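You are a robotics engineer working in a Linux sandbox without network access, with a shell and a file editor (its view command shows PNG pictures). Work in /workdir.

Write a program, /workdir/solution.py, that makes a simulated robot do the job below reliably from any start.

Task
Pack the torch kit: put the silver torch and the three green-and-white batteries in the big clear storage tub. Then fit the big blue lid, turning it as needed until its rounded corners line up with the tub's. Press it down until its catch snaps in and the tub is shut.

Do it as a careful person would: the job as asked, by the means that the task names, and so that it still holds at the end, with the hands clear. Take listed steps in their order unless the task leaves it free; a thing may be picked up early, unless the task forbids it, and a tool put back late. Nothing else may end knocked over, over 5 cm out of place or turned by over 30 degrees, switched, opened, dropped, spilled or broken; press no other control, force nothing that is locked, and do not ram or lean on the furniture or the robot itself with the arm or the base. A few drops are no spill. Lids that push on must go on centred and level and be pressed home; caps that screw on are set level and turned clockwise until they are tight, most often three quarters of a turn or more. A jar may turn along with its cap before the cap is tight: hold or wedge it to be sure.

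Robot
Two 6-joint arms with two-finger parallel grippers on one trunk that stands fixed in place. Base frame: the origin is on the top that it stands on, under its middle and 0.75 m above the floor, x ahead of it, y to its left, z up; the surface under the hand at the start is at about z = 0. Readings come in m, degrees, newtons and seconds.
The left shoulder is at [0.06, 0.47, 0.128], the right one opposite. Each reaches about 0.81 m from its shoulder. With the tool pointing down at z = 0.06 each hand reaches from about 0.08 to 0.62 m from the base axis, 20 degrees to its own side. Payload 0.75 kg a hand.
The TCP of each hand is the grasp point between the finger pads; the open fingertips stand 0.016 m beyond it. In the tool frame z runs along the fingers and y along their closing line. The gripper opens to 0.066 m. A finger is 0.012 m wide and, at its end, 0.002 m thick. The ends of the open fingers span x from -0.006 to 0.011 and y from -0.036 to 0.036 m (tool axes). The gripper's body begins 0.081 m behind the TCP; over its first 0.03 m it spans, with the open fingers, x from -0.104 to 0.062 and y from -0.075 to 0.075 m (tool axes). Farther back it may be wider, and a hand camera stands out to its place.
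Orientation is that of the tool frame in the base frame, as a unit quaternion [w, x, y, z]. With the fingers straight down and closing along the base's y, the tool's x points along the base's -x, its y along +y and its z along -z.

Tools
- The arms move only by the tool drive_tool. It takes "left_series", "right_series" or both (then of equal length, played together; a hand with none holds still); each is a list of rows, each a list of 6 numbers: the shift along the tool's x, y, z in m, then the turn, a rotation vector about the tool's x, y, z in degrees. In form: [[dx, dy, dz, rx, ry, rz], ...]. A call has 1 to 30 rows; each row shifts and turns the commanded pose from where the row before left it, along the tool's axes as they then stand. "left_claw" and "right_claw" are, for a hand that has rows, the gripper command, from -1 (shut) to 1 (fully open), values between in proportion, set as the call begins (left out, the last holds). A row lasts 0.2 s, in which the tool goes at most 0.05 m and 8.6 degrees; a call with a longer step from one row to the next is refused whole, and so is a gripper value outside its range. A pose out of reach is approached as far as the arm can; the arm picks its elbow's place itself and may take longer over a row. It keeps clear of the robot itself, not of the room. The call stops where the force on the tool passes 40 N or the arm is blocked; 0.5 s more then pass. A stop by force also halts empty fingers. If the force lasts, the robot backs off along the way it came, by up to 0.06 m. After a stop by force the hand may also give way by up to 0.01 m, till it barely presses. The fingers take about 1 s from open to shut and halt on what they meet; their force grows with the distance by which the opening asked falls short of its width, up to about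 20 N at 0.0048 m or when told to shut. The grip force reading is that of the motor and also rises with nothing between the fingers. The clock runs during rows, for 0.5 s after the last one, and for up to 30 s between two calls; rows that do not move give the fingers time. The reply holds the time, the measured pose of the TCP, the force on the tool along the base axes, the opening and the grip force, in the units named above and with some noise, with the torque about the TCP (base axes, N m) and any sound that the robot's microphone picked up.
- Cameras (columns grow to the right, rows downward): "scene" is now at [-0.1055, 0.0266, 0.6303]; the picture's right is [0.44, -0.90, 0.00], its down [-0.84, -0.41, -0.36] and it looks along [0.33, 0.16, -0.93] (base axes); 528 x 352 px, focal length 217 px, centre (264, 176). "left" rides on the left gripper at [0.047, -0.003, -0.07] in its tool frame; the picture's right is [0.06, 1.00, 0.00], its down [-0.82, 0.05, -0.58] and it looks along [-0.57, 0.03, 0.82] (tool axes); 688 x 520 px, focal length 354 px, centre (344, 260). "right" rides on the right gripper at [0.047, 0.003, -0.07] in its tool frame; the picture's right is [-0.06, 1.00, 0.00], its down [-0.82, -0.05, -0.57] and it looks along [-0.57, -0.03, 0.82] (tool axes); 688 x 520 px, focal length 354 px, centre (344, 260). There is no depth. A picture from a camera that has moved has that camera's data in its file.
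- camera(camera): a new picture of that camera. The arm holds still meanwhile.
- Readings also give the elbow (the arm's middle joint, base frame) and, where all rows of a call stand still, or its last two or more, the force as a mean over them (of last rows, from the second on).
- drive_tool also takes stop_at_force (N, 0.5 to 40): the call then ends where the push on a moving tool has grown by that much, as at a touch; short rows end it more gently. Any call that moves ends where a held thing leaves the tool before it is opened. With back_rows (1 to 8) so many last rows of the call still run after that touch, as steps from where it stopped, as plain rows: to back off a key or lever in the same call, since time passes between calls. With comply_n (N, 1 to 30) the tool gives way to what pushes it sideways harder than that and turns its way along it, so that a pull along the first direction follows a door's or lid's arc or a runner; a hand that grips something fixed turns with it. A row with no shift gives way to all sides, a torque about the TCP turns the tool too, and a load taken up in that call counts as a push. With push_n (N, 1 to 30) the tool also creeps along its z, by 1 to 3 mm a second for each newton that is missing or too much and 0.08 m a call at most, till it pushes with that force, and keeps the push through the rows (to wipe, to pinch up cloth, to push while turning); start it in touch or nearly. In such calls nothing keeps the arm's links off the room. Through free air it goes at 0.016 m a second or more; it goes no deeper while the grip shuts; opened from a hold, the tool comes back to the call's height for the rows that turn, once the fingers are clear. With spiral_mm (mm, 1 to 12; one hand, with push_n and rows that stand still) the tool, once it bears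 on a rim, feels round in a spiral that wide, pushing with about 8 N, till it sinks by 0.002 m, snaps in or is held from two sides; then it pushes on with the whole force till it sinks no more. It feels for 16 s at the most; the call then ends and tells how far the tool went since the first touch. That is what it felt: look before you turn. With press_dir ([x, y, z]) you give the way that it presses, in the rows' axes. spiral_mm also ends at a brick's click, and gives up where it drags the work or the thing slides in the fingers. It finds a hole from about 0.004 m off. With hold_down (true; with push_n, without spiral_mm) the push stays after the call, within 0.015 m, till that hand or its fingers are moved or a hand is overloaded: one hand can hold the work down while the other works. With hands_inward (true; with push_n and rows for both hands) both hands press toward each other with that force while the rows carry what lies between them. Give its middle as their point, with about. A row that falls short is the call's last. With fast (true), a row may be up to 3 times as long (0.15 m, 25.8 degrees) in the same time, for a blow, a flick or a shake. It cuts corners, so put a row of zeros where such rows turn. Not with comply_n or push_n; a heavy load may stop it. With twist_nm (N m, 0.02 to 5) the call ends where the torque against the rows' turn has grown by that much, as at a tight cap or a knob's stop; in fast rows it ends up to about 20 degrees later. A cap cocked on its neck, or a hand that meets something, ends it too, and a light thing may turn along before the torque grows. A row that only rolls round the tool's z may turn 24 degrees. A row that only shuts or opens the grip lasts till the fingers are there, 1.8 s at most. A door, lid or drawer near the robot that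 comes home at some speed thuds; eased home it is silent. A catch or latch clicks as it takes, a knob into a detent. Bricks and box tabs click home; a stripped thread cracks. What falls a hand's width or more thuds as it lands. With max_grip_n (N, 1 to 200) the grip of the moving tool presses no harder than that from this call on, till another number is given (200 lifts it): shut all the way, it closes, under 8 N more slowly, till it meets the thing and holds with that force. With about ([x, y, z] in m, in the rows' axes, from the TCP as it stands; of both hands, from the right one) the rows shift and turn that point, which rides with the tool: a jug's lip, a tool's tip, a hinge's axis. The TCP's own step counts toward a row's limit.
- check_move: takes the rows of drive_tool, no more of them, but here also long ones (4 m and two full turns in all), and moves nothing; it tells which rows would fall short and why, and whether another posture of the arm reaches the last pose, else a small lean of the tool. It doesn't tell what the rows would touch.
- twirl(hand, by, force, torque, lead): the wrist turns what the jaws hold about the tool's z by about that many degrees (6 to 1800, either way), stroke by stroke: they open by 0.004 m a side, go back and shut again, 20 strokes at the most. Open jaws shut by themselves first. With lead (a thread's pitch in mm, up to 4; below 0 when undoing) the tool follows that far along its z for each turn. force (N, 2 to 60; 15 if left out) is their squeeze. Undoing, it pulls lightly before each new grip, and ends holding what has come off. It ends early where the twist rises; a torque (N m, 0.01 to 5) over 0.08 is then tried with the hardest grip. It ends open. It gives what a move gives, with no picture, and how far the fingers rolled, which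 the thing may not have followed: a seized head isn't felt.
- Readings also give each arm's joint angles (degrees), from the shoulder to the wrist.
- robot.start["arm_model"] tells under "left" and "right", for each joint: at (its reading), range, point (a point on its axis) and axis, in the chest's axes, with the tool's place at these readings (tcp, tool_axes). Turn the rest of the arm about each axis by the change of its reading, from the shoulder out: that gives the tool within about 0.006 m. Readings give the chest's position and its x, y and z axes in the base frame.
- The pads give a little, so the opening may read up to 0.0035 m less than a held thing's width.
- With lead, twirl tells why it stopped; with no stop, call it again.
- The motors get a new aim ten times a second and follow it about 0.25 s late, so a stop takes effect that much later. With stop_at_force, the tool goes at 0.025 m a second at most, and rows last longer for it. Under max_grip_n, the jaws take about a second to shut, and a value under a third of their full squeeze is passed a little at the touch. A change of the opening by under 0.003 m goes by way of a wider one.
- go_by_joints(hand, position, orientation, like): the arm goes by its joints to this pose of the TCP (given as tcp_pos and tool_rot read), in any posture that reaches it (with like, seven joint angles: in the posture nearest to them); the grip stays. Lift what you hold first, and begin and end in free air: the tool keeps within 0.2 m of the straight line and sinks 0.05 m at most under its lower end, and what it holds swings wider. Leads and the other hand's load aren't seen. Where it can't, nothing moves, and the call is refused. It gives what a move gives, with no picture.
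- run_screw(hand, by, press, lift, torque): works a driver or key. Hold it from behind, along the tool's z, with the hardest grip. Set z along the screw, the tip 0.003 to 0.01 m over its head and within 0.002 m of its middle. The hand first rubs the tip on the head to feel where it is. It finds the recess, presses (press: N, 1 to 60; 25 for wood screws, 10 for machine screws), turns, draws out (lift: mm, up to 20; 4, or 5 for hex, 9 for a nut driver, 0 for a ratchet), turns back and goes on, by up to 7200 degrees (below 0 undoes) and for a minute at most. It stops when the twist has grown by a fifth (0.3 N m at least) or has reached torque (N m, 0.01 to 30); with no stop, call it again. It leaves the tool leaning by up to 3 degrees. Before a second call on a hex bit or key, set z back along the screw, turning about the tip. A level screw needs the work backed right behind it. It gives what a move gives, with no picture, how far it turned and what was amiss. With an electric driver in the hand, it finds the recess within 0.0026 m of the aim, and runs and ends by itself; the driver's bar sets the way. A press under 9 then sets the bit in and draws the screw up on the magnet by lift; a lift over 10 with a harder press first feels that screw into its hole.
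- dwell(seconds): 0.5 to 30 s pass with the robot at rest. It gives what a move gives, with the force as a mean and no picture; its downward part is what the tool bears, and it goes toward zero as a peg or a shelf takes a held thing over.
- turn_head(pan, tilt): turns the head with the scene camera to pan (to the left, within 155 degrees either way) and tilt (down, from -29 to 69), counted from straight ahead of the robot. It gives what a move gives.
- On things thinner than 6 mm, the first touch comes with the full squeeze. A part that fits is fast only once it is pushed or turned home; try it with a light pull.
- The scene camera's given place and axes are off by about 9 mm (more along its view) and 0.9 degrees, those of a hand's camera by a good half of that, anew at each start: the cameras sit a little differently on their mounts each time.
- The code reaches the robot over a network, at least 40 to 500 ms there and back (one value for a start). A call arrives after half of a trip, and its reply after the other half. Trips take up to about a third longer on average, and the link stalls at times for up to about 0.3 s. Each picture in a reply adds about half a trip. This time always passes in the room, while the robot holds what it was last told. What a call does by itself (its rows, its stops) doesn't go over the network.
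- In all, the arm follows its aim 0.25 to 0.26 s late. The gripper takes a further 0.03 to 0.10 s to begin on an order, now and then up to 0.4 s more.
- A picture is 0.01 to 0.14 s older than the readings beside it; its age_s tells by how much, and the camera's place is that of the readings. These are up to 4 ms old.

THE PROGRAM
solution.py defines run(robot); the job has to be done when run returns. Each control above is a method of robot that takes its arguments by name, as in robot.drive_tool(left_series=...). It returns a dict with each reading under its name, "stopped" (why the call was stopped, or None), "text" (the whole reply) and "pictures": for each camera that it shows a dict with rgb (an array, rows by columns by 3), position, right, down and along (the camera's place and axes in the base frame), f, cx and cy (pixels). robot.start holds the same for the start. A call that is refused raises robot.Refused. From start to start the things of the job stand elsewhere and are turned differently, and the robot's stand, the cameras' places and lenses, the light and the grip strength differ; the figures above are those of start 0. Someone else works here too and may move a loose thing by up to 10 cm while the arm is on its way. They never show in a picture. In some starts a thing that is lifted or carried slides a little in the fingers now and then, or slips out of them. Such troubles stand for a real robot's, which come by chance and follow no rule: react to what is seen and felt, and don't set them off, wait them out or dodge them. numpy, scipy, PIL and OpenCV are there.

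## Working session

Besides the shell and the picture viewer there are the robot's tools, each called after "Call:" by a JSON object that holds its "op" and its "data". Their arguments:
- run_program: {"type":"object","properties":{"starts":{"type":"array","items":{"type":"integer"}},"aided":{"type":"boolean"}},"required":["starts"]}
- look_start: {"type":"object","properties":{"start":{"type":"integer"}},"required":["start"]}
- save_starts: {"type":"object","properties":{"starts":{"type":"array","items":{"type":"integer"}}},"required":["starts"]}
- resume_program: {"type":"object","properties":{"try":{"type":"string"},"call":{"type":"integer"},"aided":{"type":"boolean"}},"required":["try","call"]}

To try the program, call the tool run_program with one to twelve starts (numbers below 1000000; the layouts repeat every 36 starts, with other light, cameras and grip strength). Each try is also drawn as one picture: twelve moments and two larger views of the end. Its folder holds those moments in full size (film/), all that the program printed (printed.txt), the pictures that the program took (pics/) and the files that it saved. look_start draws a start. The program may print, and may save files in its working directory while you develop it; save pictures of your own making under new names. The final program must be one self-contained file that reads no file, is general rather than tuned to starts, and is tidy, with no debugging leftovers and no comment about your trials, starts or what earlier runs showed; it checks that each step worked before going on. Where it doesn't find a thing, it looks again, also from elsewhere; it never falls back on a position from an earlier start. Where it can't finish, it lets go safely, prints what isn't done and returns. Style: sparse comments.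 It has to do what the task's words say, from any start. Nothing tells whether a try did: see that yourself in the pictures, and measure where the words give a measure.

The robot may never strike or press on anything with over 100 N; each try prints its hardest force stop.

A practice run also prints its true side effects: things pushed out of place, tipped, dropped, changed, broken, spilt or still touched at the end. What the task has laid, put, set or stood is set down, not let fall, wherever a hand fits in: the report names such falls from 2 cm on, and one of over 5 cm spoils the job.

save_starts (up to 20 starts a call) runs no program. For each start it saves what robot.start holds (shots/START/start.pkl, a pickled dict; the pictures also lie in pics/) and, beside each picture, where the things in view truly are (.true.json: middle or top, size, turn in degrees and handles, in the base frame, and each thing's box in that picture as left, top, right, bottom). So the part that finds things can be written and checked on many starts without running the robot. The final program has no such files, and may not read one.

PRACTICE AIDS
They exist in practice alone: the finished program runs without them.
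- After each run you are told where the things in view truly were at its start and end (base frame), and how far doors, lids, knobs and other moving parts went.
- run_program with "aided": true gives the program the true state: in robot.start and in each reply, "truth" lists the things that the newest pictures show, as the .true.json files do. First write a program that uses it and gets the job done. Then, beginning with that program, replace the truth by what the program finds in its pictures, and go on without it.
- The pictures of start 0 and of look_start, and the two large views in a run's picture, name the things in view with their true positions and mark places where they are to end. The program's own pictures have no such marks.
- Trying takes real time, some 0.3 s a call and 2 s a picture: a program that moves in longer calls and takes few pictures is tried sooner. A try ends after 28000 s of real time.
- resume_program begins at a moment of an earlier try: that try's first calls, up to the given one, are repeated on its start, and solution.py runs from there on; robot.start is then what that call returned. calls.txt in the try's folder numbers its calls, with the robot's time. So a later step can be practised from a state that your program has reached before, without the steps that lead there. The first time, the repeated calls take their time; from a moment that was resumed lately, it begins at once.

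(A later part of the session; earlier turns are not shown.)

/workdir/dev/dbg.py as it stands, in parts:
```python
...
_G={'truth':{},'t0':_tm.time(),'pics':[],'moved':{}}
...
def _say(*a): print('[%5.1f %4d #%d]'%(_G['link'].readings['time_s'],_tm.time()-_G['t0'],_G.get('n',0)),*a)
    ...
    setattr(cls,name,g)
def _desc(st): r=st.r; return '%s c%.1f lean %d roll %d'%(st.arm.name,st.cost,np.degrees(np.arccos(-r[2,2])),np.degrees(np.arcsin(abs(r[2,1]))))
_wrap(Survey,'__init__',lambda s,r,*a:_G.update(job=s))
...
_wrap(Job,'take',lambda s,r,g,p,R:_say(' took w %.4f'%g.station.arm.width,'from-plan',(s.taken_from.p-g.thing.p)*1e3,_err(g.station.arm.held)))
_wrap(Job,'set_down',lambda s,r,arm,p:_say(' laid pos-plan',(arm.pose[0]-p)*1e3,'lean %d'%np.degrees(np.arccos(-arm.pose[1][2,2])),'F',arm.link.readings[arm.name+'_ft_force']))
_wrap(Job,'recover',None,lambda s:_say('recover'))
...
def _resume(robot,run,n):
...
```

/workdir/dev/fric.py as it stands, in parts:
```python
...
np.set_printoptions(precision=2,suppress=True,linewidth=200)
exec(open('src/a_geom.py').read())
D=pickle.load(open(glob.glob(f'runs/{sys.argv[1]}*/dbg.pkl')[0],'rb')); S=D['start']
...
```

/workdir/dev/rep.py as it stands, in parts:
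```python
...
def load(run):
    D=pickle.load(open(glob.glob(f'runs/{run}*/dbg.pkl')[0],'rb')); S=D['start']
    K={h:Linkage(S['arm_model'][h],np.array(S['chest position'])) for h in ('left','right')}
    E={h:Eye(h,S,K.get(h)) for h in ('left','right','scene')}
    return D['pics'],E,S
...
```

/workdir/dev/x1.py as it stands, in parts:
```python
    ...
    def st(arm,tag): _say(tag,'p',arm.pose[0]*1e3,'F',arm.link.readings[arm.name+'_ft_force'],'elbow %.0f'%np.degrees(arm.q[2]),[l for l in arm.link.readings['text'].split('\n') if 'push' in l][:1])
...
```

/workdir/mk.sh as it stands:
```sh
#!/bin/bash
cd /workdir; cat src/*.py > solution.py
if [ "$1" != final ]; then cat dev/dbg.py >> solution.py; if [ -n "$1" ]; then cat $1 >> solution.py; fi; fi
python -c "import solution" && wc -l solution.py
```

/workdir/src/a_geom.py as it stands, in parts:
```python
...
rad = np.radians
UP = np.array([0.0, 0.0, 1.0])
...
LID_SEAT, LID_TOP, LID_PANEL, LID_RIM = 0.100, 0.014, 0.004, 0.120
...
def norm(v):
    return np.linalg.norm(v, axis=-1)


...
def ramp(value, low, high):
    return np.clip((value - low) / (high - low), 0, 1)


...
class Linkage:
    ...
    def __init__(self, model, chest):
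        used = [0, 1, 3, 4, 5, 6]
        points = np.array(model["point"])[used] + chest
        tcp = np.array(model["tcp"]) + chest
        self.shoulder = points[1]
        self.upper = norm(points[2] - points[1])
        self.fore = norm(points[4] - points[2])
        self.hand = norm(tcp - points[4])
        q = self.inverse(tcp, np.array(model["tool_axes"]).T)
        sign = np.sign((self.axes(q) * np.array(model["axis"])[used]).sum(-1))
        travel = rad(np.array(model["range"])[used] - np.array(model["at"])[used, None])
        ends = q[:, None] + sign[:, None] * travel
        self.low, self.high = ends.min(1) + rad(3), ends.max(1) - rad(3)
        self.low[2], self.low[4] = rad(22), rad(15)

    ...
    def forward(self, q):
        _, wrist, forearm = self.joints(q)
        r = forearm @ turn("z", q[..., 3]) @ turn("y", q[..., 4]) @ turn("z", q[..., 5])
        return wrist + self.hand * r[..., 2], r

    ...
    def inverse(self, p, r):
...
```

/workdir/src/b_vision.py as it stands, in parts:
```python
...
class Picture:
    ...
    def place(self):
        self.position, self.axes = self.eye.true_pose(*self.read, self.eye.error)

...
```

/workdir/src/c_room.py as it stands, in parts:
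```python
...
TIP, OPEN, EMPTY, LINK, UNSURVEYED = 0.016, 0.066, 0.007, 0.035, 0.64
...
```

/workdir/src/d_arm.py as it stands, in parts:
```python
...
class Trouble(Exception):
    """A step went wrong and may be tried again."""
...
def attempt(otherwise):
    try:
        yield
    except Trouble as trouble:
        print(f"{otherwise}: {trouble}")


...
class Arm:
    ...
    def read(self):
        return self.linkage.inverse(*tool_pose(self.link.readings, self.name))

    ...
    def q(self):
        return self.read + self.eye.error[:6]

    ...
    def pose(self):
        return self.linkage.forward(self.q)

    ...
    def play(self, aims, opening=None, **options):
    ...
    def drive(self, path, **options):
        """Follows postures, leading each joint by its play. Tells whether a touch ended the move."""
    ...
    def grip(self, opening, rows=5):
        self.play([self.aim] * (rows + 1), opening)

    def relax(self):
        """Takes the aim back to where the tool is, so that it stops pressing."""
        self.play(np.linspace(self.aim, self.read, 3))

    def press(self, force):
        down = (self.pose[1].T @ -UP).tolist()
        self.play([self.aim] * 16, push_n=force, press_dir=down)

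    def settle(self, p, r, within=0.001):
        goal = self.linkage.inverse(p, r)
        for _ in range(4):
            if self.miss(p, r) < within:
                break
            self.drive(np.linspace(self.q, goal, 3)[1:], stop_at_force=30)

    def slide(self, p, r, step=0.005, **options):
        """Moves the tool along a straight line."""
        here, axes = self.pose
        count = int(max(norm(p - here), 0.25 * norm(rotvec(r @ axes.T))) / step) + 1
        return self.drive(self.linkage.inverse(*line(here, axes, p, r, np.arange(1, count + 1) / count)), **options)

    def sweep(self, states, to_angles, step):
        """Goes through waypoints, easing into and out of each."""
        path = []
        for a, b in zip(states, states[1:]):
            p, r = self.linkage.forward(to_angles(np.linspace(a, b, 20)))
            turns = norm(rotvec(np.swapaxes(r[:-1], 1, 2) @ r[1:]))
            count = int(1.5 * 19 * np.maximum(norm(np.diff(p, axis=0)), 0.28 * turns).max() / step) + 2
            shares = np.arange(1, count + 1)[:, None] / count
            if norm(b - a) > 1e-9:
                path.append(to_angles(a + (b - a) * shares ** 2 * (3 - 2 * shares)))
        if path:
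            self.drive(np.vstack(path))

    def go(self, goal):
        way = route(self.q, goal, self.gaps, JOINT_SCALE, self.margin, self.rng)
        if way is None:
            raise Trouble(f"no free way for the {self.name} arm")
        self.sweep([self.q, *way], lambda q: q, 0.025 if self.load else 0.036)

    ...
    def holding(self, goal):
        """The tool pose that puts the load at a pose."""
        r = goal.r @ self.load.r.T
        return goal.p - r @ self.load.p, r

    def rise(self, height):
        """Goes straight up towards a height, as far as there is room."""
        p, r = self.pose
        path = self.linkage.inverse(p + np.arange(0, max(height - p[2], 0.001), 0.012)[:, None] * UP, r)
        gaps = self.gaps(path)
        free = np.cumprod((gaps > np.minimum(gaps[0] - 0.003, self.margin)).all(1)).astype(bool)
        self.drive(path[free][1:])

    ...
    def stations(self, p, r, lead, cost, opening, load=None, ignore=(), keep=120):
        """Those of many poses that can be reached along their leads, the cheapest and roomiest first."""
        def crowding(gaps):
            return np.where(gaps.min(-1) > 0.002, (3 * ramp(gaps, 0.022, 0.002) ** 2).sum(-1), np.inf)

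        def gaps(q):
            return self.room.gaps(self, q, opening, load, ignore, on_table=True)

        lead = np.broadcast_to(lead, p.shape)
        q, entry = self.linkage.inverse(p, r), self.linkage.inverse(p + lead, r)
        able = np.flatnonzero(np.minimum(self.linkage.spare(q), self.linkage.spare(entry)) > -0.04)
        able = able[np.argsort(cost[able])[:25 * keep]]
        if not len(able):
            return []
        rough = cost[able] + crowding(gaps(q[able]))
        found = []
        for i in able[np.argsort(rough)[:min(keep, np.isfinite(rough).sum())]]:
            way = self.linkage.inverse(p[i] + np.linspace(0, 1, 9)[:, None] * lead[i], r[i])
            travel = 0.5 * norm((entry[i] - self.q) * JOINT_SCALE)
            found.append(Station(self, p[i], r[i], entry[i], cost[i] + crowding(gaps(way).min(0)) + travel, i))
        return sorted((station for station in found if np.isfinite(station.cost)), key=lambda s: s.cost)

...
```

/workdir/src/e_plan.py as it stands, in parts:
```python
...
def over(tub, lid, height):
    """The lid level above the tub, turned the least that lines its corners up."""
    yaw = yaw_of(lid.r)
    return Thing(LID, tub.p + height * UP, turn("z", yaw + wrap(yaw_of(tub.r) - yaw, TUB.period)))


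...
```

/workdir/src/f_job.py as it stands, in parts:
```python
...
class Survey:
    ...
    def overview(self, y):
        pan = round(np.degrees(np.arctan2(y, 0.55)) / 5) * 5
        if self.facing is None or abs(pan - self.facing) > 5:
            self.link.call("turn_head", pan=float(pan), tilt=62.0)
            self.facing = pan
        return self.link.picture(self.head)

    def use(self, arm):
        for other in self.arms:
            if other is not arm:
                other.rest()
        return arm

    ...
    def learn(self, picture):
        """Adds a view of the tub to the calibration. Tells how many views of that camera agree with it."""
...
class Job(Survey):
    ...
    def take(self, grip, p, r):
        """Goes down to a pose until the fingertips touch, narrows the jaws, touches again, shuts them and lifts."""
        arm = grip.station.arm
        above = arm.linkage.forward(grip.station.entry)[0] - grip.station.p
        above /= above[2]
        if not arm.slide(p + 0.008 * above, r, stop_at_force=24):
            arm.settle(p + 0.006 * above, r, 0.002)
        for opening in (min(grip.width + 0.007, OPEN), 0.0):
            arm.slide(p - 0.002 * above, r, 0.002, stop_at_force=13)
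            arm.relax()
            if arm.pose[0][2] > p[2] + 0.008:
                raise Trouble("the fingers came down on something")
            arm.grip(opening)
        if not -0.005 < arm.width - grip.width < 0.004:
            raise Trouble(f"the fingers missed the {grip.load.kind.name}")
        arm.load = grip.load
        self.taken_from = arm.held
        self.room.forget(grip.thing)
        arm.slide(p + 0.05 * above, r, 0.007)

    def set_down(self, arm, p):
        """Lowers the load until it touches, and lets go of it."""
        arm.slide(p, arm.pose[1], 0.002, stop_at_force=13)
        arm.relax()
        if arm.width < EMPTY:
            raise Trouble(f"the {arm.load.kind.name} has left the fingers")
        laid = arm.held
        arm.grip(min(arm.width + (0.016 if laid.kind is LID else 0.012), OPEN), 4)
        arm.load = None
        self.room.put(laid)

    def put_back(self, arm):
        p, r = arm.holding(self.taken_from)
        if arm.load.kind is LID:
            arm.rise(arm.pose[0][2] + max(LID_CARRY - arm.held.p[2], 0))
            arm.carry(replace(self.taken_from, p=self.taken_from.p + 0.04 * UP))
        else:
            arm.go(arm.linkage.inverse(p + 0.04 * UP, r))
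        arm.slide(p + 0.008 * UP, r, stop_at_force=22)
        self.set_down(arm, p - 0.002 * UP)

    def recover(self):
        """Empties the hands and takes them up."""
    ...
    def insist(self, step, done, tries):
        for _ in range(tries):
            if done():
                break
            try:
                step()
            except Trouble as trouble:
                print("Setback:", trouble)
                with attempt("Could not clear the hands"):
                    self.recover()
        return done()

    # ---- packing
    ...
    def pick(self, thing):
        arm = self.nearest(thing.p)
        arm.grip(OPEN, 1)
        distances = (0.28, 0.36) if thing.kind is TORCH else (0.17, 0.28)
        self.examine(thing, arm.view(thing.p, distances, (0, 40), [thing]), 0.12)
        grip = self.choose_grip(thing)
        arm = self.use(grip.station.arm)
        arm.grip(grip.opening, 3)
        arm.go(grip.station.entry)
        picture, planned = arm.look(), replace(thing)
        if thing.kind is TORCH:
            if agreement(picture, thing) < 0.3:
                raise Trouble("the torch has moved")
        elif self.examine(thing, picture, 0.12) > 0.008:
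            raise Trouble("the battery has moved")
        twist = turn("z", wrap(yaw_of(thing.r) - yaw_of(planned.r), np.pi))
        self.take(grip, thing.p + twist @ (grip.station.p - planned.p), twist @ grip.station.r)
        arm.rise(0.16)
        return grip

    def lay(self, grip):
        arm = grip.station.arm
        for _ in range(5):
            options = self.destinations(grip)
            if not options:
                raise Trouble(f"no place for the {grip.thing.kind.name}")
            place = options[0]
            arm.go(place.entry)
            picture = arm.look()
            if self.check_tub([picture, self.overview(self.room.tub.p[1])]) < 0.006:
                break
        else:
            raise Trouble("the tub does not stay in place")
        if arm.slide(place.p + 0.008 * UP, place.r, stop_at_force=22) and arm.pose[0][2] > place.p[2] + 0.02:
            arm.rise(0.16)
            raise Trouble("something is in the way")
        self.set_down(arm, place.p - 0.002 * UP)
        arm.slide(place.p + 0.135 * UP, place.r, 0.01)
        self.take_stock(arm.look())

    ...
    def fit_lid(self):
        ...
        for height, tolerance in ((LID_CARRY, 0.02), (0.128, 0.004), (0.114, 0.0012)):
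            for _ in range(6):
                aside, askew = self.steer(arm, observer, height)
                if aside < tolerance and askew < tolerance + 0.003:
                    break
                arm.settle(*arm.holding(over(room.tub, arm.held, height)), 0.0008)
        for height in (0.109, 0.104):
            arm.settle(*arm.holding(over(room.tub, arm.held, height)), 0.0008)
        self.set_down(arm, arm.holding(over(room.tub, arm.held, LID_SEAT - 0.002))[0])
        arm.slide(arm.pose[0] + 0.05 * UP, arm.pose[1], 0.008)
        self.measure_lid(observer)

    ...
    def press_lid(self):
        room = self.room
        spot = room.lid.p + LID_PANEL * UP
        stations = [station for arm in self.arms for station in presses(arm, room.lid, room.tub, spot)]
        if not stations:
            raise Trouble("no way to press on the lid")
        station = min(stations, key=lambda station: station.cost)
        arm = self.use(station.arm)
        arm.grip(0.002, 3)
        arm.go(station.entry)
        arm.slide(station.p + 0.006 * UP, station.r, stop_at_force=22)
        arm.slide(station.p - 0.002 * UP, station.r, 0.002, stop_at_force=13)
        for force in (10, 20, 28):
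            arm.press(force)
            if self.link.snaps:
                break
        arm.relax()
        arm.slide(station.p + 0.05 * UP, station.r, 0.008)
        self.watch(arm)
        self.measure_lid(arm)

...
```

```bash
cd /workdir && python - <<'EOF'
def sub(f,a,b,cnt=1):
    s=open(f).read(); assert a in s,(f,a[:60]); open(f,'w').write(s.replace(a,b,cnt))
sub('src/a_geom.py','self.low[2], self.low[4] = rad(22), rad(15)','self.low[2], self.low[4] = rad(30), rad(15)')
sub('src/d_arm.py','''            self.drive(np.linspace(self.q, goal, 3)[1:], stop_at_force=30)''','''            self.drive(np.linspace(self.q, goal, 3)[1:])''')
sub('src/d_arm.py','''    def press(self, force):
        down = (self.pose[1].T @ -UP).tolist()
        self.play([self.aim] * 16, push_n=force, press_dir=down)

''','')
sub('src/d_arm.py','''    def sweep(self''','''    def lower(self, p, r, step=0.005, force=20):
        """Slides until something resists. A stretched arm is soft, and its friction drowns the force reading."""
        guard = {"stop_at_force": force} if self.q[2] > rad(42) else {}
        for again in range(4):
            before = self.pose[0]
            if not self.slide(p, r, step, **guard) or (again and norm(self.pose[0] - before) < 0.001):
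                break
        return self.pose[0][2] - p[2]

    def touch(self, p, r):
        """Comes to rest on a surface that is expected at a pose. Tells how much higher it lies."""
        short = self.lower(p - 0.003 * UP, r, 0.002, 13) - 0.003
        self.play(np.linspace(self.aim, self.read, 3))
        return short

    def sweep(self''')
sub('src/d_arm.py','''    def relax(self):
        """Takes the aim back to where the tool is, so that it stops pressing."""
        self.play(np.linspace(self.aim, self.read, 3))

''','')
sub('src/d_arm.py','''        able = np.flatnonzero(np.minimum''','''        cost = cost + 2 * ramp(entry[:, 2], rad(60), rad(30))
        able = np.flatnonzero(np.minimum''')
f='src/f_job.py'
sub(f,'''        if not arm.slide(p + 0.008 * above, r, stop_at_force=24):
            arm.settle(p + 0.006 * above, r, 0.002)
        for opening in (min(grip.width + 0.007, OPEN), 0.0):
            arm.slide(p - 0.002 * above, r, 0.002, stop_at_force=13)
            arm.relax()
            if arm.pose[0][2] > p[2] + 0.008:
                raise''','''        arm.lower(p + 0.02 * above, r)
        arm.settle(p + 0.018 * above, r, 0.004)
        arm.lower(p + 0.005 * above, r, 0.003)
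        for opening in (min(grip.width + 0.007, OPEN), 0.0):
            if arm.touch(p, r) > 0.008:
                raise''')
sub(f,'''    def set_down(self, arm, p):
        """Lowers the load until it touches, and lets go of it."""
        arm.slide(p, arm.pose[1], 0.002, stop_at_force=13)
        arm.relax()
''','''    def set_down(self, arm, p, r):
        """Lowers the load until it touches, and lets go of it."""
        if arm.lower(p + 0.006 * UP, r) > 0.014:
            raise Trouble("something is in the way")
        arm.touch(p, r)
''')
sub(f,'''            arm.go(arm.linkage.inverse(p + 0.04 * UP, r))
        arm.slide(p + 0.008 * UP, r, stop_at_force=22)
        self.set_down(arm, p - 0.002 * UP)
''','''            arm.rise(0.16)
            arm.go(arm.linkage.inverse(p + 0.04 * UP, r))
        self.set_down(arm, p, r)
''')
sub(f,'''        for _ in range(tries):
            if done():
                break
            try:
                step()
            except Trouble as trouble:
                print("Setback:", trouble)
                with attempt("Could not clear the hands"):
                    self.recover()
        return done()
''','''        upset = False
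        for _ in range(tries):
            with attempt("Setback"):
                if upset:
                    self.recover()
                upset = True
                step()
                upset = False
                if done():
                    return True
        return False
''')
sub(f,'''        if arm.slide(place.p + 0.008 * UP, place.r, stop_at_force=22) and arm.pose[0][2] > place.p[2] + 0.02:
            arm.rise(0.16)
            raise Trouble("something is in the way")
        self.set_down(arm, place.p - 0.002 * UP)
''','''        if arm.lower(place.p + 0.08 * UP, place.r) > 0.015:
            raise Trouble("something is in the way")
        self.set_down(arm, place.p, place.r)
''')
sub(f,'''        self.set_down(arm, arm.holding(over(room.tub, arm.held, LID_SEAT - 0.002))[0])
''','''        self.set_down(arm, *arm.holding(over(room.tub, arm.held, LID_SEAT)))
''')
sub(f,'''        arm.slide(station.p + 0.006 * UP, station.r, stop_at_force=22)
        arm.slide(station.p - 0.002 * UP, station.r, 0.002, stop_at_force=13)
        for force in (10, 20, 28):
            arm.press(force)
            if self.link.snaps:
                break
        arm.relax()
        arm.slide(station.p + 0.05 * UP, station.r, 0.008)
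''','''        arm.lower(station.p + 0.006 * UP, station.r)
        arm.touch(station.p, station.r)
        for force in (22, 32):
            arm.press(force)
            if self.link.snaps:
                break
        arm.slide(station.p + 0.05 * UP, station.r, 0.008)
''')
sub('src/d_arm.py','''    def sweep(self''','''    def press(self, force):
        """Leans straight down until the force has grown by so much, then eases off."""
        start, (p, r) = self.aim, self.linkage.forward(self.aim)
        if not self.play(self.linkage.inverse(p - np.arange(0, 0.04, 0.002)[:, None] * UP, r), stop_at_force=force):
            self.play(np.linspace(self.aim, start, 6))

    def sweep(self''')
sub('dev/dbg.py',"lambda s,r,arm,p:_say(' laid","lambda s,r,arm,p,R:_say(' laid")
sub('dev/dbg.py',"%(st.arm.name,st.cost,","%(st.arm.name+' elbow %d'%np.degrees(st.entry[2]),st.cost,")
EOF
cat > dev/x2.py <<'EOF'
def RESUME(robot):
    job=_resume(robot,'020',56); _G['most']=2
    if job.insist(job.pack, lambda: job.checked, 24):
        job.learn(job.overview(job.room.tub.p[1]))
        job.learn=lambda p:0
        job.insist(job.shut, lambda: job.closed, 3)
    job.use(None)
EOF
sed -i '/job.learn(job.overview/d' dev/x2.py; ./mk.sh dev/x2.py
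```

```text
1641 solution.py
```

Call:
{"op": "resume_program", "data": {"try": "020_start6", "call": 56, "aided": true}}

```text
start 6: the program ran to its end; ended at 807 s after 347 calls; force stops 0; side effects: none; picture: runs/022_start6/film.png
truly, at the start (base frame, m): torch middle [0.231, 0.139, 0.022], turned 47.0 degrees; clear storage tub middle [0.29, -0.08, 0.054], turned -90.0 degrees; battery middle [0.108, 0.202, 0.007], turned -67.0 degrees; battery middle [0.271, 0.286, 0.007], turned 160.0 degrees; battery middle [0.17, 0.259, 0.007], turned -30.0 degrees; eraser middle [0.34, 0.3, 0.006], turned -90.0 degrees; surface spray bottle middle [0.325, 0.57, 0.112], turned 0.0 degrees; blue tub lid middle [0.29, -0.37, 0.007], turned -90.0 degrees
truly, at the end (base frame, m): torch middle [0.289, -0.088, 0.026], turned 53.0 degrees; clear storage tub middle [0.29, -0.079, 0.054], turned -91.0 degrees; battery middle [0.145, 0.117, 0.007], turned -102.0 degrees; battery middle [0.207, 0.104, 0.007], turned -125.0 degrees; battery middle [0.243, -0.051, 0.011], turned 100.0 degrees; surface spray bottle middle [0.325, 0.57, 0.112], turned 0.0 degrees; battery middle [0.344, -0.588, 0.011], turned -90.0 degrees; pink battery box lid middle [0.37, -0.61, 0.028], turned to -0.0 degrees (shut 0.0, open 110.0); eraser middle [0.34, 0.3, 0.006], turned -90.0 degrees; pink battery box middle [0.37, -0.61, 0.011], turned -90.0 degrees; battery middle [0.396, -0.598, 0.011], turned -89.0 degrees; battery middle [0.369, -0.635, 0.011], turned -93.0 degrees; blue tub lid middle [0.29, -0.079, 0.107], turned -93.0 degrees
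truly, parts that move: pink battery box lid turns from 0 (shut) to 110 (open) degrees: -0 at the start, -0 to -0 on the way, -0 at the end; surface spray bottle trigger turns from 0 (shut) to 20 (open) degrees: -0 at the start, -0 to -0 on the way, -0 at the end; catch slides from 0 (shut) to 2 (open) mm: -0 at the start, -0 to -0 on the way, -0 at the end
 yaw 1.4 sc 147.00
[658.8  601 #302]  tub moved 5.4 tub at [291. -75.  -0.] err [ 1.4  3.9 -0. ] yaw 0.8 sc 116.00
[658.8  601 #302]  steer 0.145 seen [  4.6   3.3 140.6] tw [-0.   0.5 -2.7] sc 135 TRUE [  1.   6. 143.] yaw -1 tilt 0 w 0.0159
[658.8  606 #304]  steer 0.128 seen [  4.6   3.5 141. ] tw [ 0.1  0.5 -2.6] sc 136 TRUE [  1.   7. 143.] yaw -1 tilt 0 w 0.0159
[665.9  618 #310]  steer 0.128 seen [  0.6  -1.6 127.3] tw [-0.2 -0.1 -0.2] sc 140 TRUE [ -4.   2. 130.] yaw 2 tilt 1 w 0.0159
[665.9  623 #312]  steer 0.114 seen [  0.6  -1.3 127.8] tw [-0.2 -0.1 -0.2] sc 139 TRUE [ -3.   2. 130.] yaw 2 tilt 1 w 0.0159
[673.4  637 #318]  steer 0.114 seen [ -0.6  -0.8 112.4] tw [ 0.1  0.1 -0. ] sc 147 TRUE [ -4.   2. 115.] yaw 2 tilt 0 w 0.0159
[689.7  668 #330]  laid pos-plan [ 1.4 -0.4 -1.3] lean 35 F [-0.4, 0.1, -1.8]
[691.8  673 #333]  tub moved 6.4 tub at [290. -73.   0.] err [0.4 5.6 0. ] yaw -2.4 sc 61.00
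[691.8  673 #333]  lid seen [ 4.4 -4.9 98. ] tw [0.3 0.4 1.8] sc 145 TRUE [  0.   0. 100.] yaw 1 tilt 0 snaps 0
[691.8  674 #333]  pinch right elbow 109 c1.0 lean 36 roll 8 [-121.8   -4.8   20.3] seat right elbow 108 c0.1 lean 35 roll 8 [-122.    -0.9  119.4]
[733.3  723 #351]  took w 0.0156 from-plan [ 0.3  1.6 -2.1] lid at [292. -83. 142.] err [ 2.  -0.8  1.1] yaw 2.0 sc 145.00
[736.5  731 #356]  tub moved 5.7 tub at [292. -74.  -0.] err [ 2.2  4.7 -0. ] yaw 0.4 sc 126.00
[736.5  731 #356]  steer 0.145 seen [ -0.5   2.9 139. ] tw [ 0.1 -0.6 -2.7] sc 101 TRUE [ -1.   6. 141.] yaw -4 tilt 0 w 0.0156
[736.5  736 #358]  steer 0.128 seen [ -0.5   3.4 139.6] tw [ 0.2 -0.6 -2.8] sc 106 TRUE [ -1.   7. 142.] yaw -4 tilt 0 w 0.0156
[743.8  746 #364]  steer 0.128 seen [  0.5  -1.5 128.1] tw [-0.2  0.1  0.1] sc 115 TRUE [  0.   2. 130.] yaw -1 tilt 1 w 0.0156
[743.8  751 #366]  steer 0.114 seen [  0.7  -1.4 128.3] tw [-0.2  0.1  0.1] sc 115 TRUE [  1.   2. 131.] yaw -1 tilt 1 w 0.0156
[751.1  762 #372]  steer 0.114 seen [ -0.1   1.  115.5] tw [ 0.2 -0.2  0.2] sc 118 TRUE [  0.   4. 118.] yaw -1 tilt 1 w 0.0156
[767.7  789 #384]  laid pos-plan [-1.5  1.5 -1.6] lean 35 F [-1.2, -0.2, 0.0]
[769.8  794 #387]  tub moved 1.1 tub at [292. -74.  -0.] err [ 1.9  5.4 -0. ] yaw 0.1 sc 65.00
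[769.8  794 #387]  lid seen [ -1.1  -0.1 106. ] tw [ 2.7 -3.9 -0.6] sc 105 TRUE [ -2.   3. 109.] yaw -2 tilt 4 snaps 0
[790.4  817 #395] ['heard: snap']
[790.4  817 #395]  press 22 [293.  -74.2 122.1] [-8.6, -13.0, -4.6]
Setback: the tub is not seen where it was
[806.6  838 #403] end
```

```bash
cd /workdir; head -64 runs/022_start6/printed.txt | cut -c1-330
```

```text
[167.9   10 #59]  examine shift 10.6 torch at [232. 140.  18.] err [1. 1. 0.] yaw -1.6 sc 0.78
[167.9   13 #59]  grip left elbow 99 c0.2 lean 14 roll 0 w 0.0294 load [14.6  0.  -4.7]
[179.5   28 #62]  agreement 0.73
[200.1   50 #74]  took w 0.0269 from-plan [1.4 0.6 2.1] torch at [242. 152.  67.] err [0.5 4.4 2. ] yaw -0.6 sc 0.78
[209.1   65 #79]  tub moved 0.4 tub at [292. -77.  -0.] err [ 1.7  2.8 -0. ] yaw 0.6 sc 176.00
[222.2   78 #84]  laid pos-plan [ 2.5 -1.9  4.5] lean 22 F [1.6, -2.1, 1.9]
[225.7   83 #86]  stock hidden 1 ['torch at [289. -82.  18.] err [ 1.4  6.5 -4. ] yaw -0.4 sc 0.00']
[234.4   94 #89]  examine shift 5.7 battery at [166. 266.   7.] err [-4.  7.  0.] yaw 0.2 sc 0.87
[234.4   98 #89]  grip left elbow 124 c0.2 lean 0 roll 0 w 0.014 load [0. 0. 9.]
[246.8  107 #92]  examine shift 5.3 battery at [169. 262.   7.] err [-1.  3.  0.] yaw 1.1 sc 0.85
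[267.0  124 #103]  took w 0.0126 from-plan [-0.4  1.1  0.7] battery at [168. 263.  57.] err [-2.8  2.9  0.4] yaw 0.0 sc 0.87
[272.4  134 #107]  tub moved 2.6 tub at [290. -78.   0.] err [1.6 2.2 0. ] yaw 0.3 sc 170.00
[287.2  148 #113]  laid pos-plan [-1.   2.2  1.2] lean 0 F [2.1, -2.6, 3.9]
[290.7  152 #115]  stock hidden 1 ['torch at [287. -82.  18.] err [-0.8  6.  -4. ] yaw -0.7 sc 0.00']
[295.1  158 #118]  examine shift 3.2 battery at [105. 205.   7.] err [-3.  3.  0.] yaw 1.6 sc 0.78
[295.1  162 #118]  grip left elbow 111 c0.1 lean 7 roll 0 w 0.014 load [-0.   0.   9.7]
[305.3  169 #121]  examine shift 1.4 battery at [106. 204.   7.] err [-2.  2.  0.] yaw 1.6 sc 0.78
[329.0  188 #134]  took w 0.0126 from-plan [ 1.9 -1.3  0.5] battery at [109. 197.  59.] err [-1.8  1.3  0.7] yaw -0.1 sc 0.78
[335.2  198 #138]  tub moved 0.9 tub at [290. -78.  -0.] err [ 1.7  2.4 -0. ] yaw 0.8 sc 160.00
[349.1  211 #143]  laid pos-plan [ 2.4 -0.7  1.1] lean 7 F [0.9, -0.2, -0.4]
[352.6  215 #145]  stock hidden 1 ['torch at [287. -82.  18.] err [-0.6  6.1 -4. ] yaw -0.2 sc 0.00']
[357.8  221 #148]  examine shift 4.3 battery at [270. 291.   7.] err [-1.  5.  0.] yaw 1.7 sc 0.85
[357.8  224 #148]  grip left elbow 107 c0.2 lean 9 roll 6 w 0.014 load [-0. -0. 11.]
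[367.9  232 #151]  examine shift 2.2 battery at [268. 291.   7.] err [-3.  5.  0.] yaw 1.1 sc 0.81
[388.2  246 #162]  took w 0.0128 from-plan [-2.8 -1.1 -0.3] battery at [270. 286.  57.] err [-5.4  5.3 -0.5] yaw 1.0 sc 0.85
[396.8  258 #166]  tub moved 2.3 tub at [289. -78.  -0.] err [ 1.2  2.4 -0. ] yaw -0.5 sc 174.00
[410.6  269 #171]  laid pos-plan [ 1.8 -2.3  0.8] lean 8 F [0.6, -0.5, -0.9]
[414.1  274 #173]  stock hidden 1 ['torch at [287. -82.  18.] err [-1.2  6.2 -4. ] yaw -1.5 sc 0.00']
[419.1  279 #176]  examine shift 1.5 battery at [181. 167.   7.] err [-3.2  3.4  0. ] yaw 0.2 sc 0.89
[419.1  283 #176]  grip left elbow 104 c0.3 lean 9 roll 6 w 0.014 load [ 0.  0. 11.]
[430.0  292 #179]  examine shift 2.4 battery at [183. 167.   7.] err [-1.2  3.4  0. ] yaw 1.2 sc 0.84
[451.4  308 #190]  took w 0.0127 from-plan [-1.   0.6  0.7] battery at [190. 170.  58.] err [-1.7  2.5  0.7] yaw 0.1 sc 0.89
[462.9  323 #195]  tub moved 1.1 tub at [289. -78.   0.] err [0.6 2.3 0. ] yaw -0.2 sc 173.00
[477.1  335 #201]  laid pos-plan [-2.4 -4.2  2.5] lean 14 F [-5.6, 8.2, 4.5]
[480.7  340 #203]  stock hidden 1 ['torch at [286. -82.  18.] err [-3.8  6.  -4. ] yaw -1.2 sc 0.00', 'battery at [243. -49.  11.] err [-1.4  3.3  0. ] yaw -3.4 sc 0.68', 'battery at [251. -26.  11.] err [ 6.6 26.3  0. ] yaw -54.7 sc 0.41', 'battery at [236. -19.  11.] err [-8.4 33.3  0. ] yaw 8.7 sc 0.37']
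[497.0  356 #207]  stock hidden 1 ['torch at [286. -82.  18.] err [-3.8  6.  -4. ] yaw -1.2 sc 0.00', 'battery at [244. -48.  11.] err [-0.4  4.3  0. ] yaw -1.0 sc 0.68', 'battery at [252. -29.  11.] err [ 7.6 23.3  0. ] yaw -66.9 sc 0.37', 'battery at [239. -21.  11.] err [-5.4 31.3  0. ] yaw 0.9 sc 0.36']
[502.4  363 #209]  stock hidden 1 ['torch at [286. -82.  18.] err [-3.8  6.  -4. ] yaw -1.2 sc 0.00', 'battery at [244. -46.  11.] err [-0.4  6.3  0. ] yaw -1.4 sc 0.70', 'battery at [239. -19.  11.] err [-5.4 33.3  0. ] yaw 0.8 sc 0.49', 'battery at [252. -30.  11.] err [ 7.6 22.3  0. ] yaw -72.8 sc 0.43']
[506.4  369 #211]  stock hidden 1 ['torch at [286. -82.  18.] err [-3.8  6.  -4. ] yaw -1.2 sc 0.00', 'battery at [245. -46.  11.] err [0.6 6.3 0. ] yaw -0.0 sc 0.72', 'battery at [238. -19.  11.] err [-6.4 33.3  0. ] yaw 7.5 sc 0.43', 'battery at [253. -29.  11.] err [ 8.6 23.3  0. ] yaw -70.9 sc 0.41']
[525.0  392 #218]  pinch right elbow 150 c0.5 lean 35 roll 8 [  -9.3 -121.6   19.4] seat right elbow 113 c0.3 lean 35 roll 8 [  -8.4 -121.7  119.4]
[536.4  406 #223]  tub moved 4.1 tub at [292. -77.  -0.] err [ 1.8  4.1 -0. ] yaw 0.3 sc 361.00
[564.8  442 #240]  took w 0.0163 from-plan [ 1.6 -0.7  2.6] lid at [ 292. -369.   48.] err [ 4.8 -1.4  3.5] yaw 0.1 sc 93.00
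[580.8  467 #247]  steer 0.145 seen [  0.8   0.4 139.6] tw [-0.8 -0.3  0.2] sc 114 TRUE [  1.   4. 141.] yaw 0 tilt 1 w 0.0163
[580.8  471 #249]  steer 0.128 seen [  1.1   0.8 140.2] tw [-0.7 -0.5  0.3] sc 120 TRUE [  1.   4. 142.] yaw 0 tilt 1 w 0.0163
[587.7  480 #255]  steer 0.128 seen [  0.2  -2.1 126.3] tw [-0.2  0.2 -0.2] sc 135 TRUE [  0.   1. 128.] yaw -1 tilt 1 w 0.0162
[587.7  485 #257]  steer 0.114 seen [  0.1  -2.3 126.2] tw [-0.2  0.2 -0.3] sc 132 TRUE [  0.   0. 128.] yaw -1 tilt 1 w 0.0162
[594.8  495 #263]  steer 0.114 seen [ -0.4  -0.1 115.2] tw [ 0.2 -0.4 -0.1] sc 141 TRUE [ -1.   3. 117.] yaw 0 tilt 0 w 0.0162
[611.8  526 #275]  laid pos-plan [ 2.8 -0.2 -1.3] lean 35 F [1.1, 2.4, 2.0]
[613.9  531 #278]  tub moved 7.7 tub at [293. -71.  -0.] err [ 1.8  7.7 -0. ] yaw -1.1 sc 73.00
[613.9  531 #278]  lid seen [ 0.4 -5.7 98.4] tw [ 0.1 -0.3  2.3] sc 147 TRUE [  0.   0. 100.] yaw 0 tilt 0 snaps 0
[613.9  531 #278]  pinch right elbow 110 c1.2 lean 36 roll 8 [-121.6  -10.5   18.7] seat right elbow 108 c0.1 lean 35 roll 8 [-121.8   -5.6  119.4]
[655.5  591 #297]  took w 0.0159 from-plan [ 0.1  1.2 -0.6] lid at [295. -81. 153.] err [2.8 1.8 1.4] yaw 1.4 sc 147.00
[658.8  601 #302]  tub moved 5.4 tub at [291. -75.  -0.] err [ 1.4  3.9 -0. ] yaw 0.8 sc 116.00
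[658.8  601 #302]  steer 0.145 seen [  4.6   3.3 140.6] tw [-0.   0.5 -2.7] sc 135 TRUE [  1.   6. 143.] yaw -1 tilt 0 w 0.0159
[658.8  606 #304]  steer 0.128 seen [  4.6   3.5 141. ] tw [ 0.1  0.5 -2.6] sc 136 TRUE [  1.   7. 143.] yaw -1 tilt 0 w 0.0159
[665.9  618 #310]  steer 0.128 seen [  0.6  -1.6 127.3] tw [-0.2 -0.1 -0.2] sc 140 TRUE [ -4.   2. 130.] yaw 2 tilt 1 w 0.0159
[665.9  623 #312]  steer 0.114 seen [  0.6  -1.3 127.8] tw [-0.2 -0.1 -0.2] sc 139 TRUE [ -3.   2. 130.] yaw 2 tilt 1 w 0.0159
[673.4  637 #318]  steer 0.114 seen [ -0.6  -0.8 112.4] tw [ 0.1  0.1 -0. ] sc 147 TRUE [ -4.   2. 115.] yaw 2 tilt 0 w 0.0159
[689.7  668 #330]  laid pos-plan [ 1.4 -0.4 -1.3] lean 35 F [-0.4, 0.1, -1.8]
[691.8  673 #333]  tub moved 6.4 tub at [290. -73.   0.] err [0.4 5.6 0. ] yaw -2.4 sc 61.00
[691.8  673 #333]  lid seen [ 4.4 -4.9 98. ] tw [0.3 0.4 1.8] sc 145 TRUE [  0.   0. 100.] yaw 1 tilt 0 snaps 0
[691.8  674 #333]  pinch right elbow 109 c1.0 lean 36 roll 8 [-121.8   -4.8   20.3] seat right elbow 108 c0.1 lean 35 roll 8 [-122.    -0.9  119.4]
[733.3  723 #351]  took w 0.0156 from-plan [ 0.3  1.6 -2.1] lid at [292. -83. 142.] err [ 2.  -0.8  1.1] yaw 2.0 sc 145.00
[736.5  731 #356]  tub moved 5.7 tub at [292. -74.  -0.] err [ 2.2  4.7 -0. ] yaw 0.4 sc 126.00
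[736.5  731 #356]  steer 0.145 seen [ -0.5   2.9 139. ] tw [ 0.1 -0.6 -2.7] sc 101 TRUE [ -1.   6. 141.] yaw -4 tilt 0 w 0.0156
```

View /workdir/runs/022_start6/film.png

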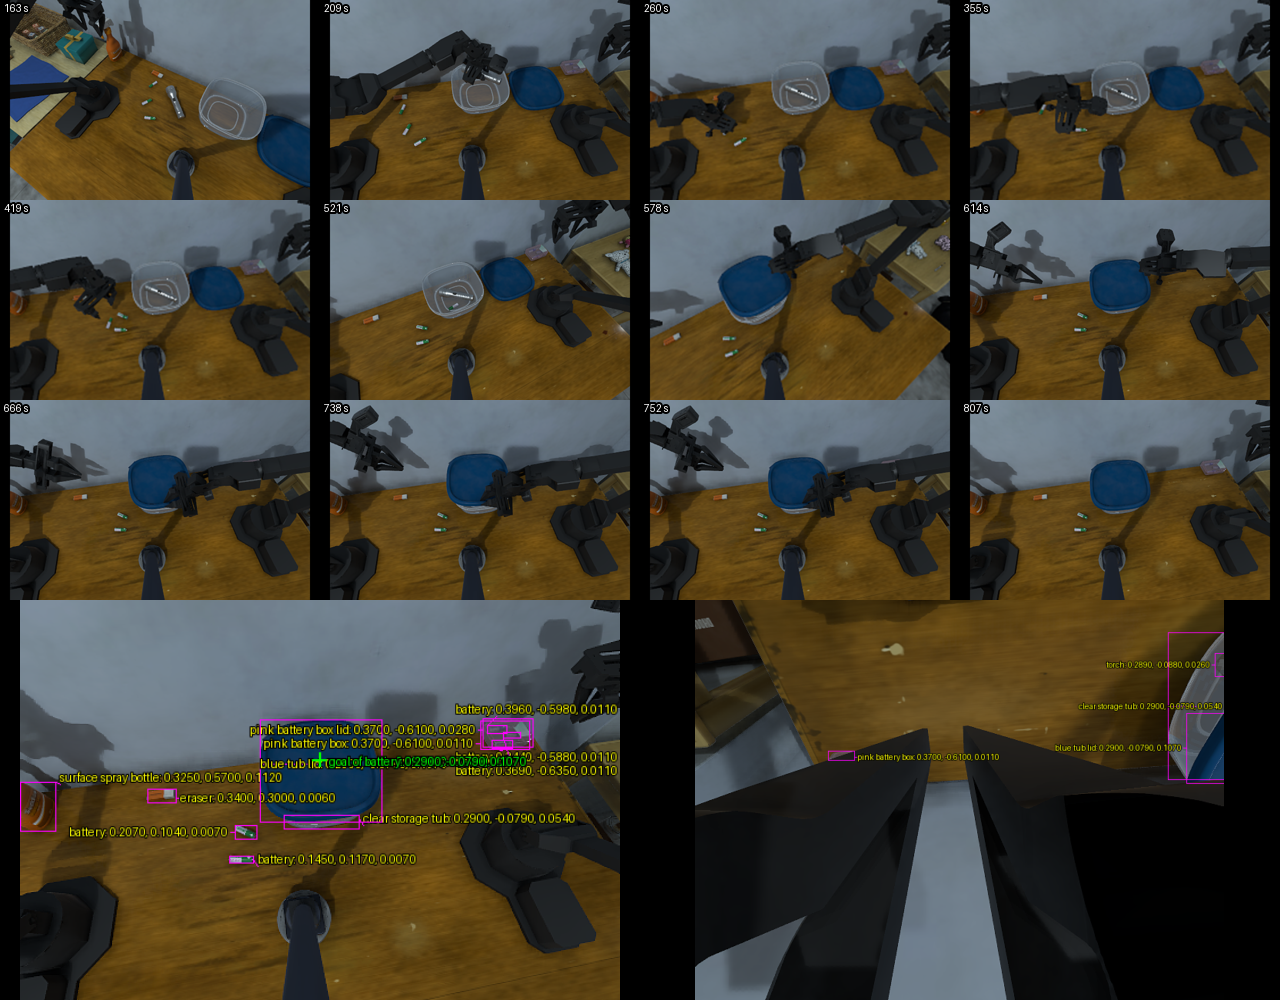

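```bash
cd /workdir && ls runs/022_start6/pics | tr '\n' ' ' | cut -c1-1500; python - <<'EOF'
import pickle,cv2,numpy as np
D=pickle.load(open('/workdir/runs/022_start6/dbg.pkl','rb'))
print([(p['n'],p['cam'][0]) for p in D['pics']])
ims=[cv2.cvtColor(np.array(p['data']['rgb']),cv2.COLOR_RGB2BGR) for p in D['pics'] if p['n'] in (77,86,203,207,209,211)]
cv2.imwrite('/tmp/a.png',np.vstack([np.hstack(ims[:3]),np.hstack(ims[3:6])]))
EOF
```

```text
077_scene.json 077_scene.png 080_left.json 080_left.png 084_left.json 084_left.png 102_left.json 102_left.png 104_scene.json 104_scene.png 112_left.json 112_left.png 116_left.json 116_left.png 119_left.json 119_left.png 135_left.json 135_left.png 136_scene.json 136_scene.png 145_left.json 145_left.png 148_left.json 148_left.png 151_left.json 151_left.png 169_left.json 169_left.png 170_scene.json 170_scene.png 177_left.json 177_left.png 181_left.json 181_left.png 184_left.json 184_left.png 200_left.json 200_left.png 201_scene.json 201_scene.png 208_left.json 208_left.png 212_left.json 212_left.png 215_left.json 215_left.png 231_left.json 231_left.png 232_scene.json 232_scene.png 240_left.json 240_left.png 245_right.json 245_right.png 247_right.json 247_right.png 249_right.json 249_right.png 253_scene.json 253_scene.png 255_scene.json 255_scene.png 257_scene.json 257_scene.png 260_left.json 260_left.png 262_scene.json 262_scene.png 265_right.json 265_right.png 267_scene.json 267_scene.png 285_left.json 285_left.png 287_scene.json 287_scene.png 288_left.json 288_left.png 289_scene.json 289_scene.png 294_left.json 294_left.png 295_scene.json 295_scene.png 296_left.json 296_left.png 297_scene.json 297_scene.png 302_left.json 302_left.png 303_scene.json 303_scene.png 317_left.json 317_left.png 318_scene.json 318_scene.png 323_left.json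 323_left.png 326_right.json 326_right.png 327_scene.json 327_scene.png 341_left.json 341_left.png 342_scene.json 342_scene.png 343_left.json 343_lef
[(59, 'l'), (62, 'l'), (77, 'l'), (79, 's'), (86, 'l'), (89, 'l'), (92, 'l'), (106, 'l'), (107, 's'), (115, 'l'), (118, 'l'), (121, 'l'), (137, 'l'), (138, 's'), (145, 'l'), (148, 'l'), (151, 'l'), (165, 'l'), (166, 's'), (173, 'l'), (176, 'l'), (179, 'l'), (194, 'l'), (195, 's'), (203, 'l'), (207, 'r'), (209, 'r'), (211, 'r'), (214, 's'), (216, 's'), (218, 's'), (221, 'l'), (223, 's'), (226, 'r'), (228, 's'), (245, 'l'), (247, 's'), (248, 'l'), (249, 's'), (254, 'l'), (255, 's'), (256, 'l'), (257, 's'), (262, 'l'), (263, 's'), (277, 'l'), (278, 's'), (283, 'l'), (286, 'r'), (287, 's'), (301, 'l'), (302, 's'), (303, 'l'), (304, 's'), (309, 'l'), (310, 's'), (311, 'l'), (312, 's'), (317, 'l'), (318, 's'), (332, 'l'), (333, 's'), (338, 'l'), (341, 'r'), (342, 's'), (355, 'l'), (356, 's'), (357, 'l'), (358, 's'), (363, 'l'), (364, 's'), (365, 'l'), (366, 's'), (371, 'l'), (372, 's'), (386, 'l'), (387, 's'), (399, 'r'), (400, 'r'), (401, 's')]
```

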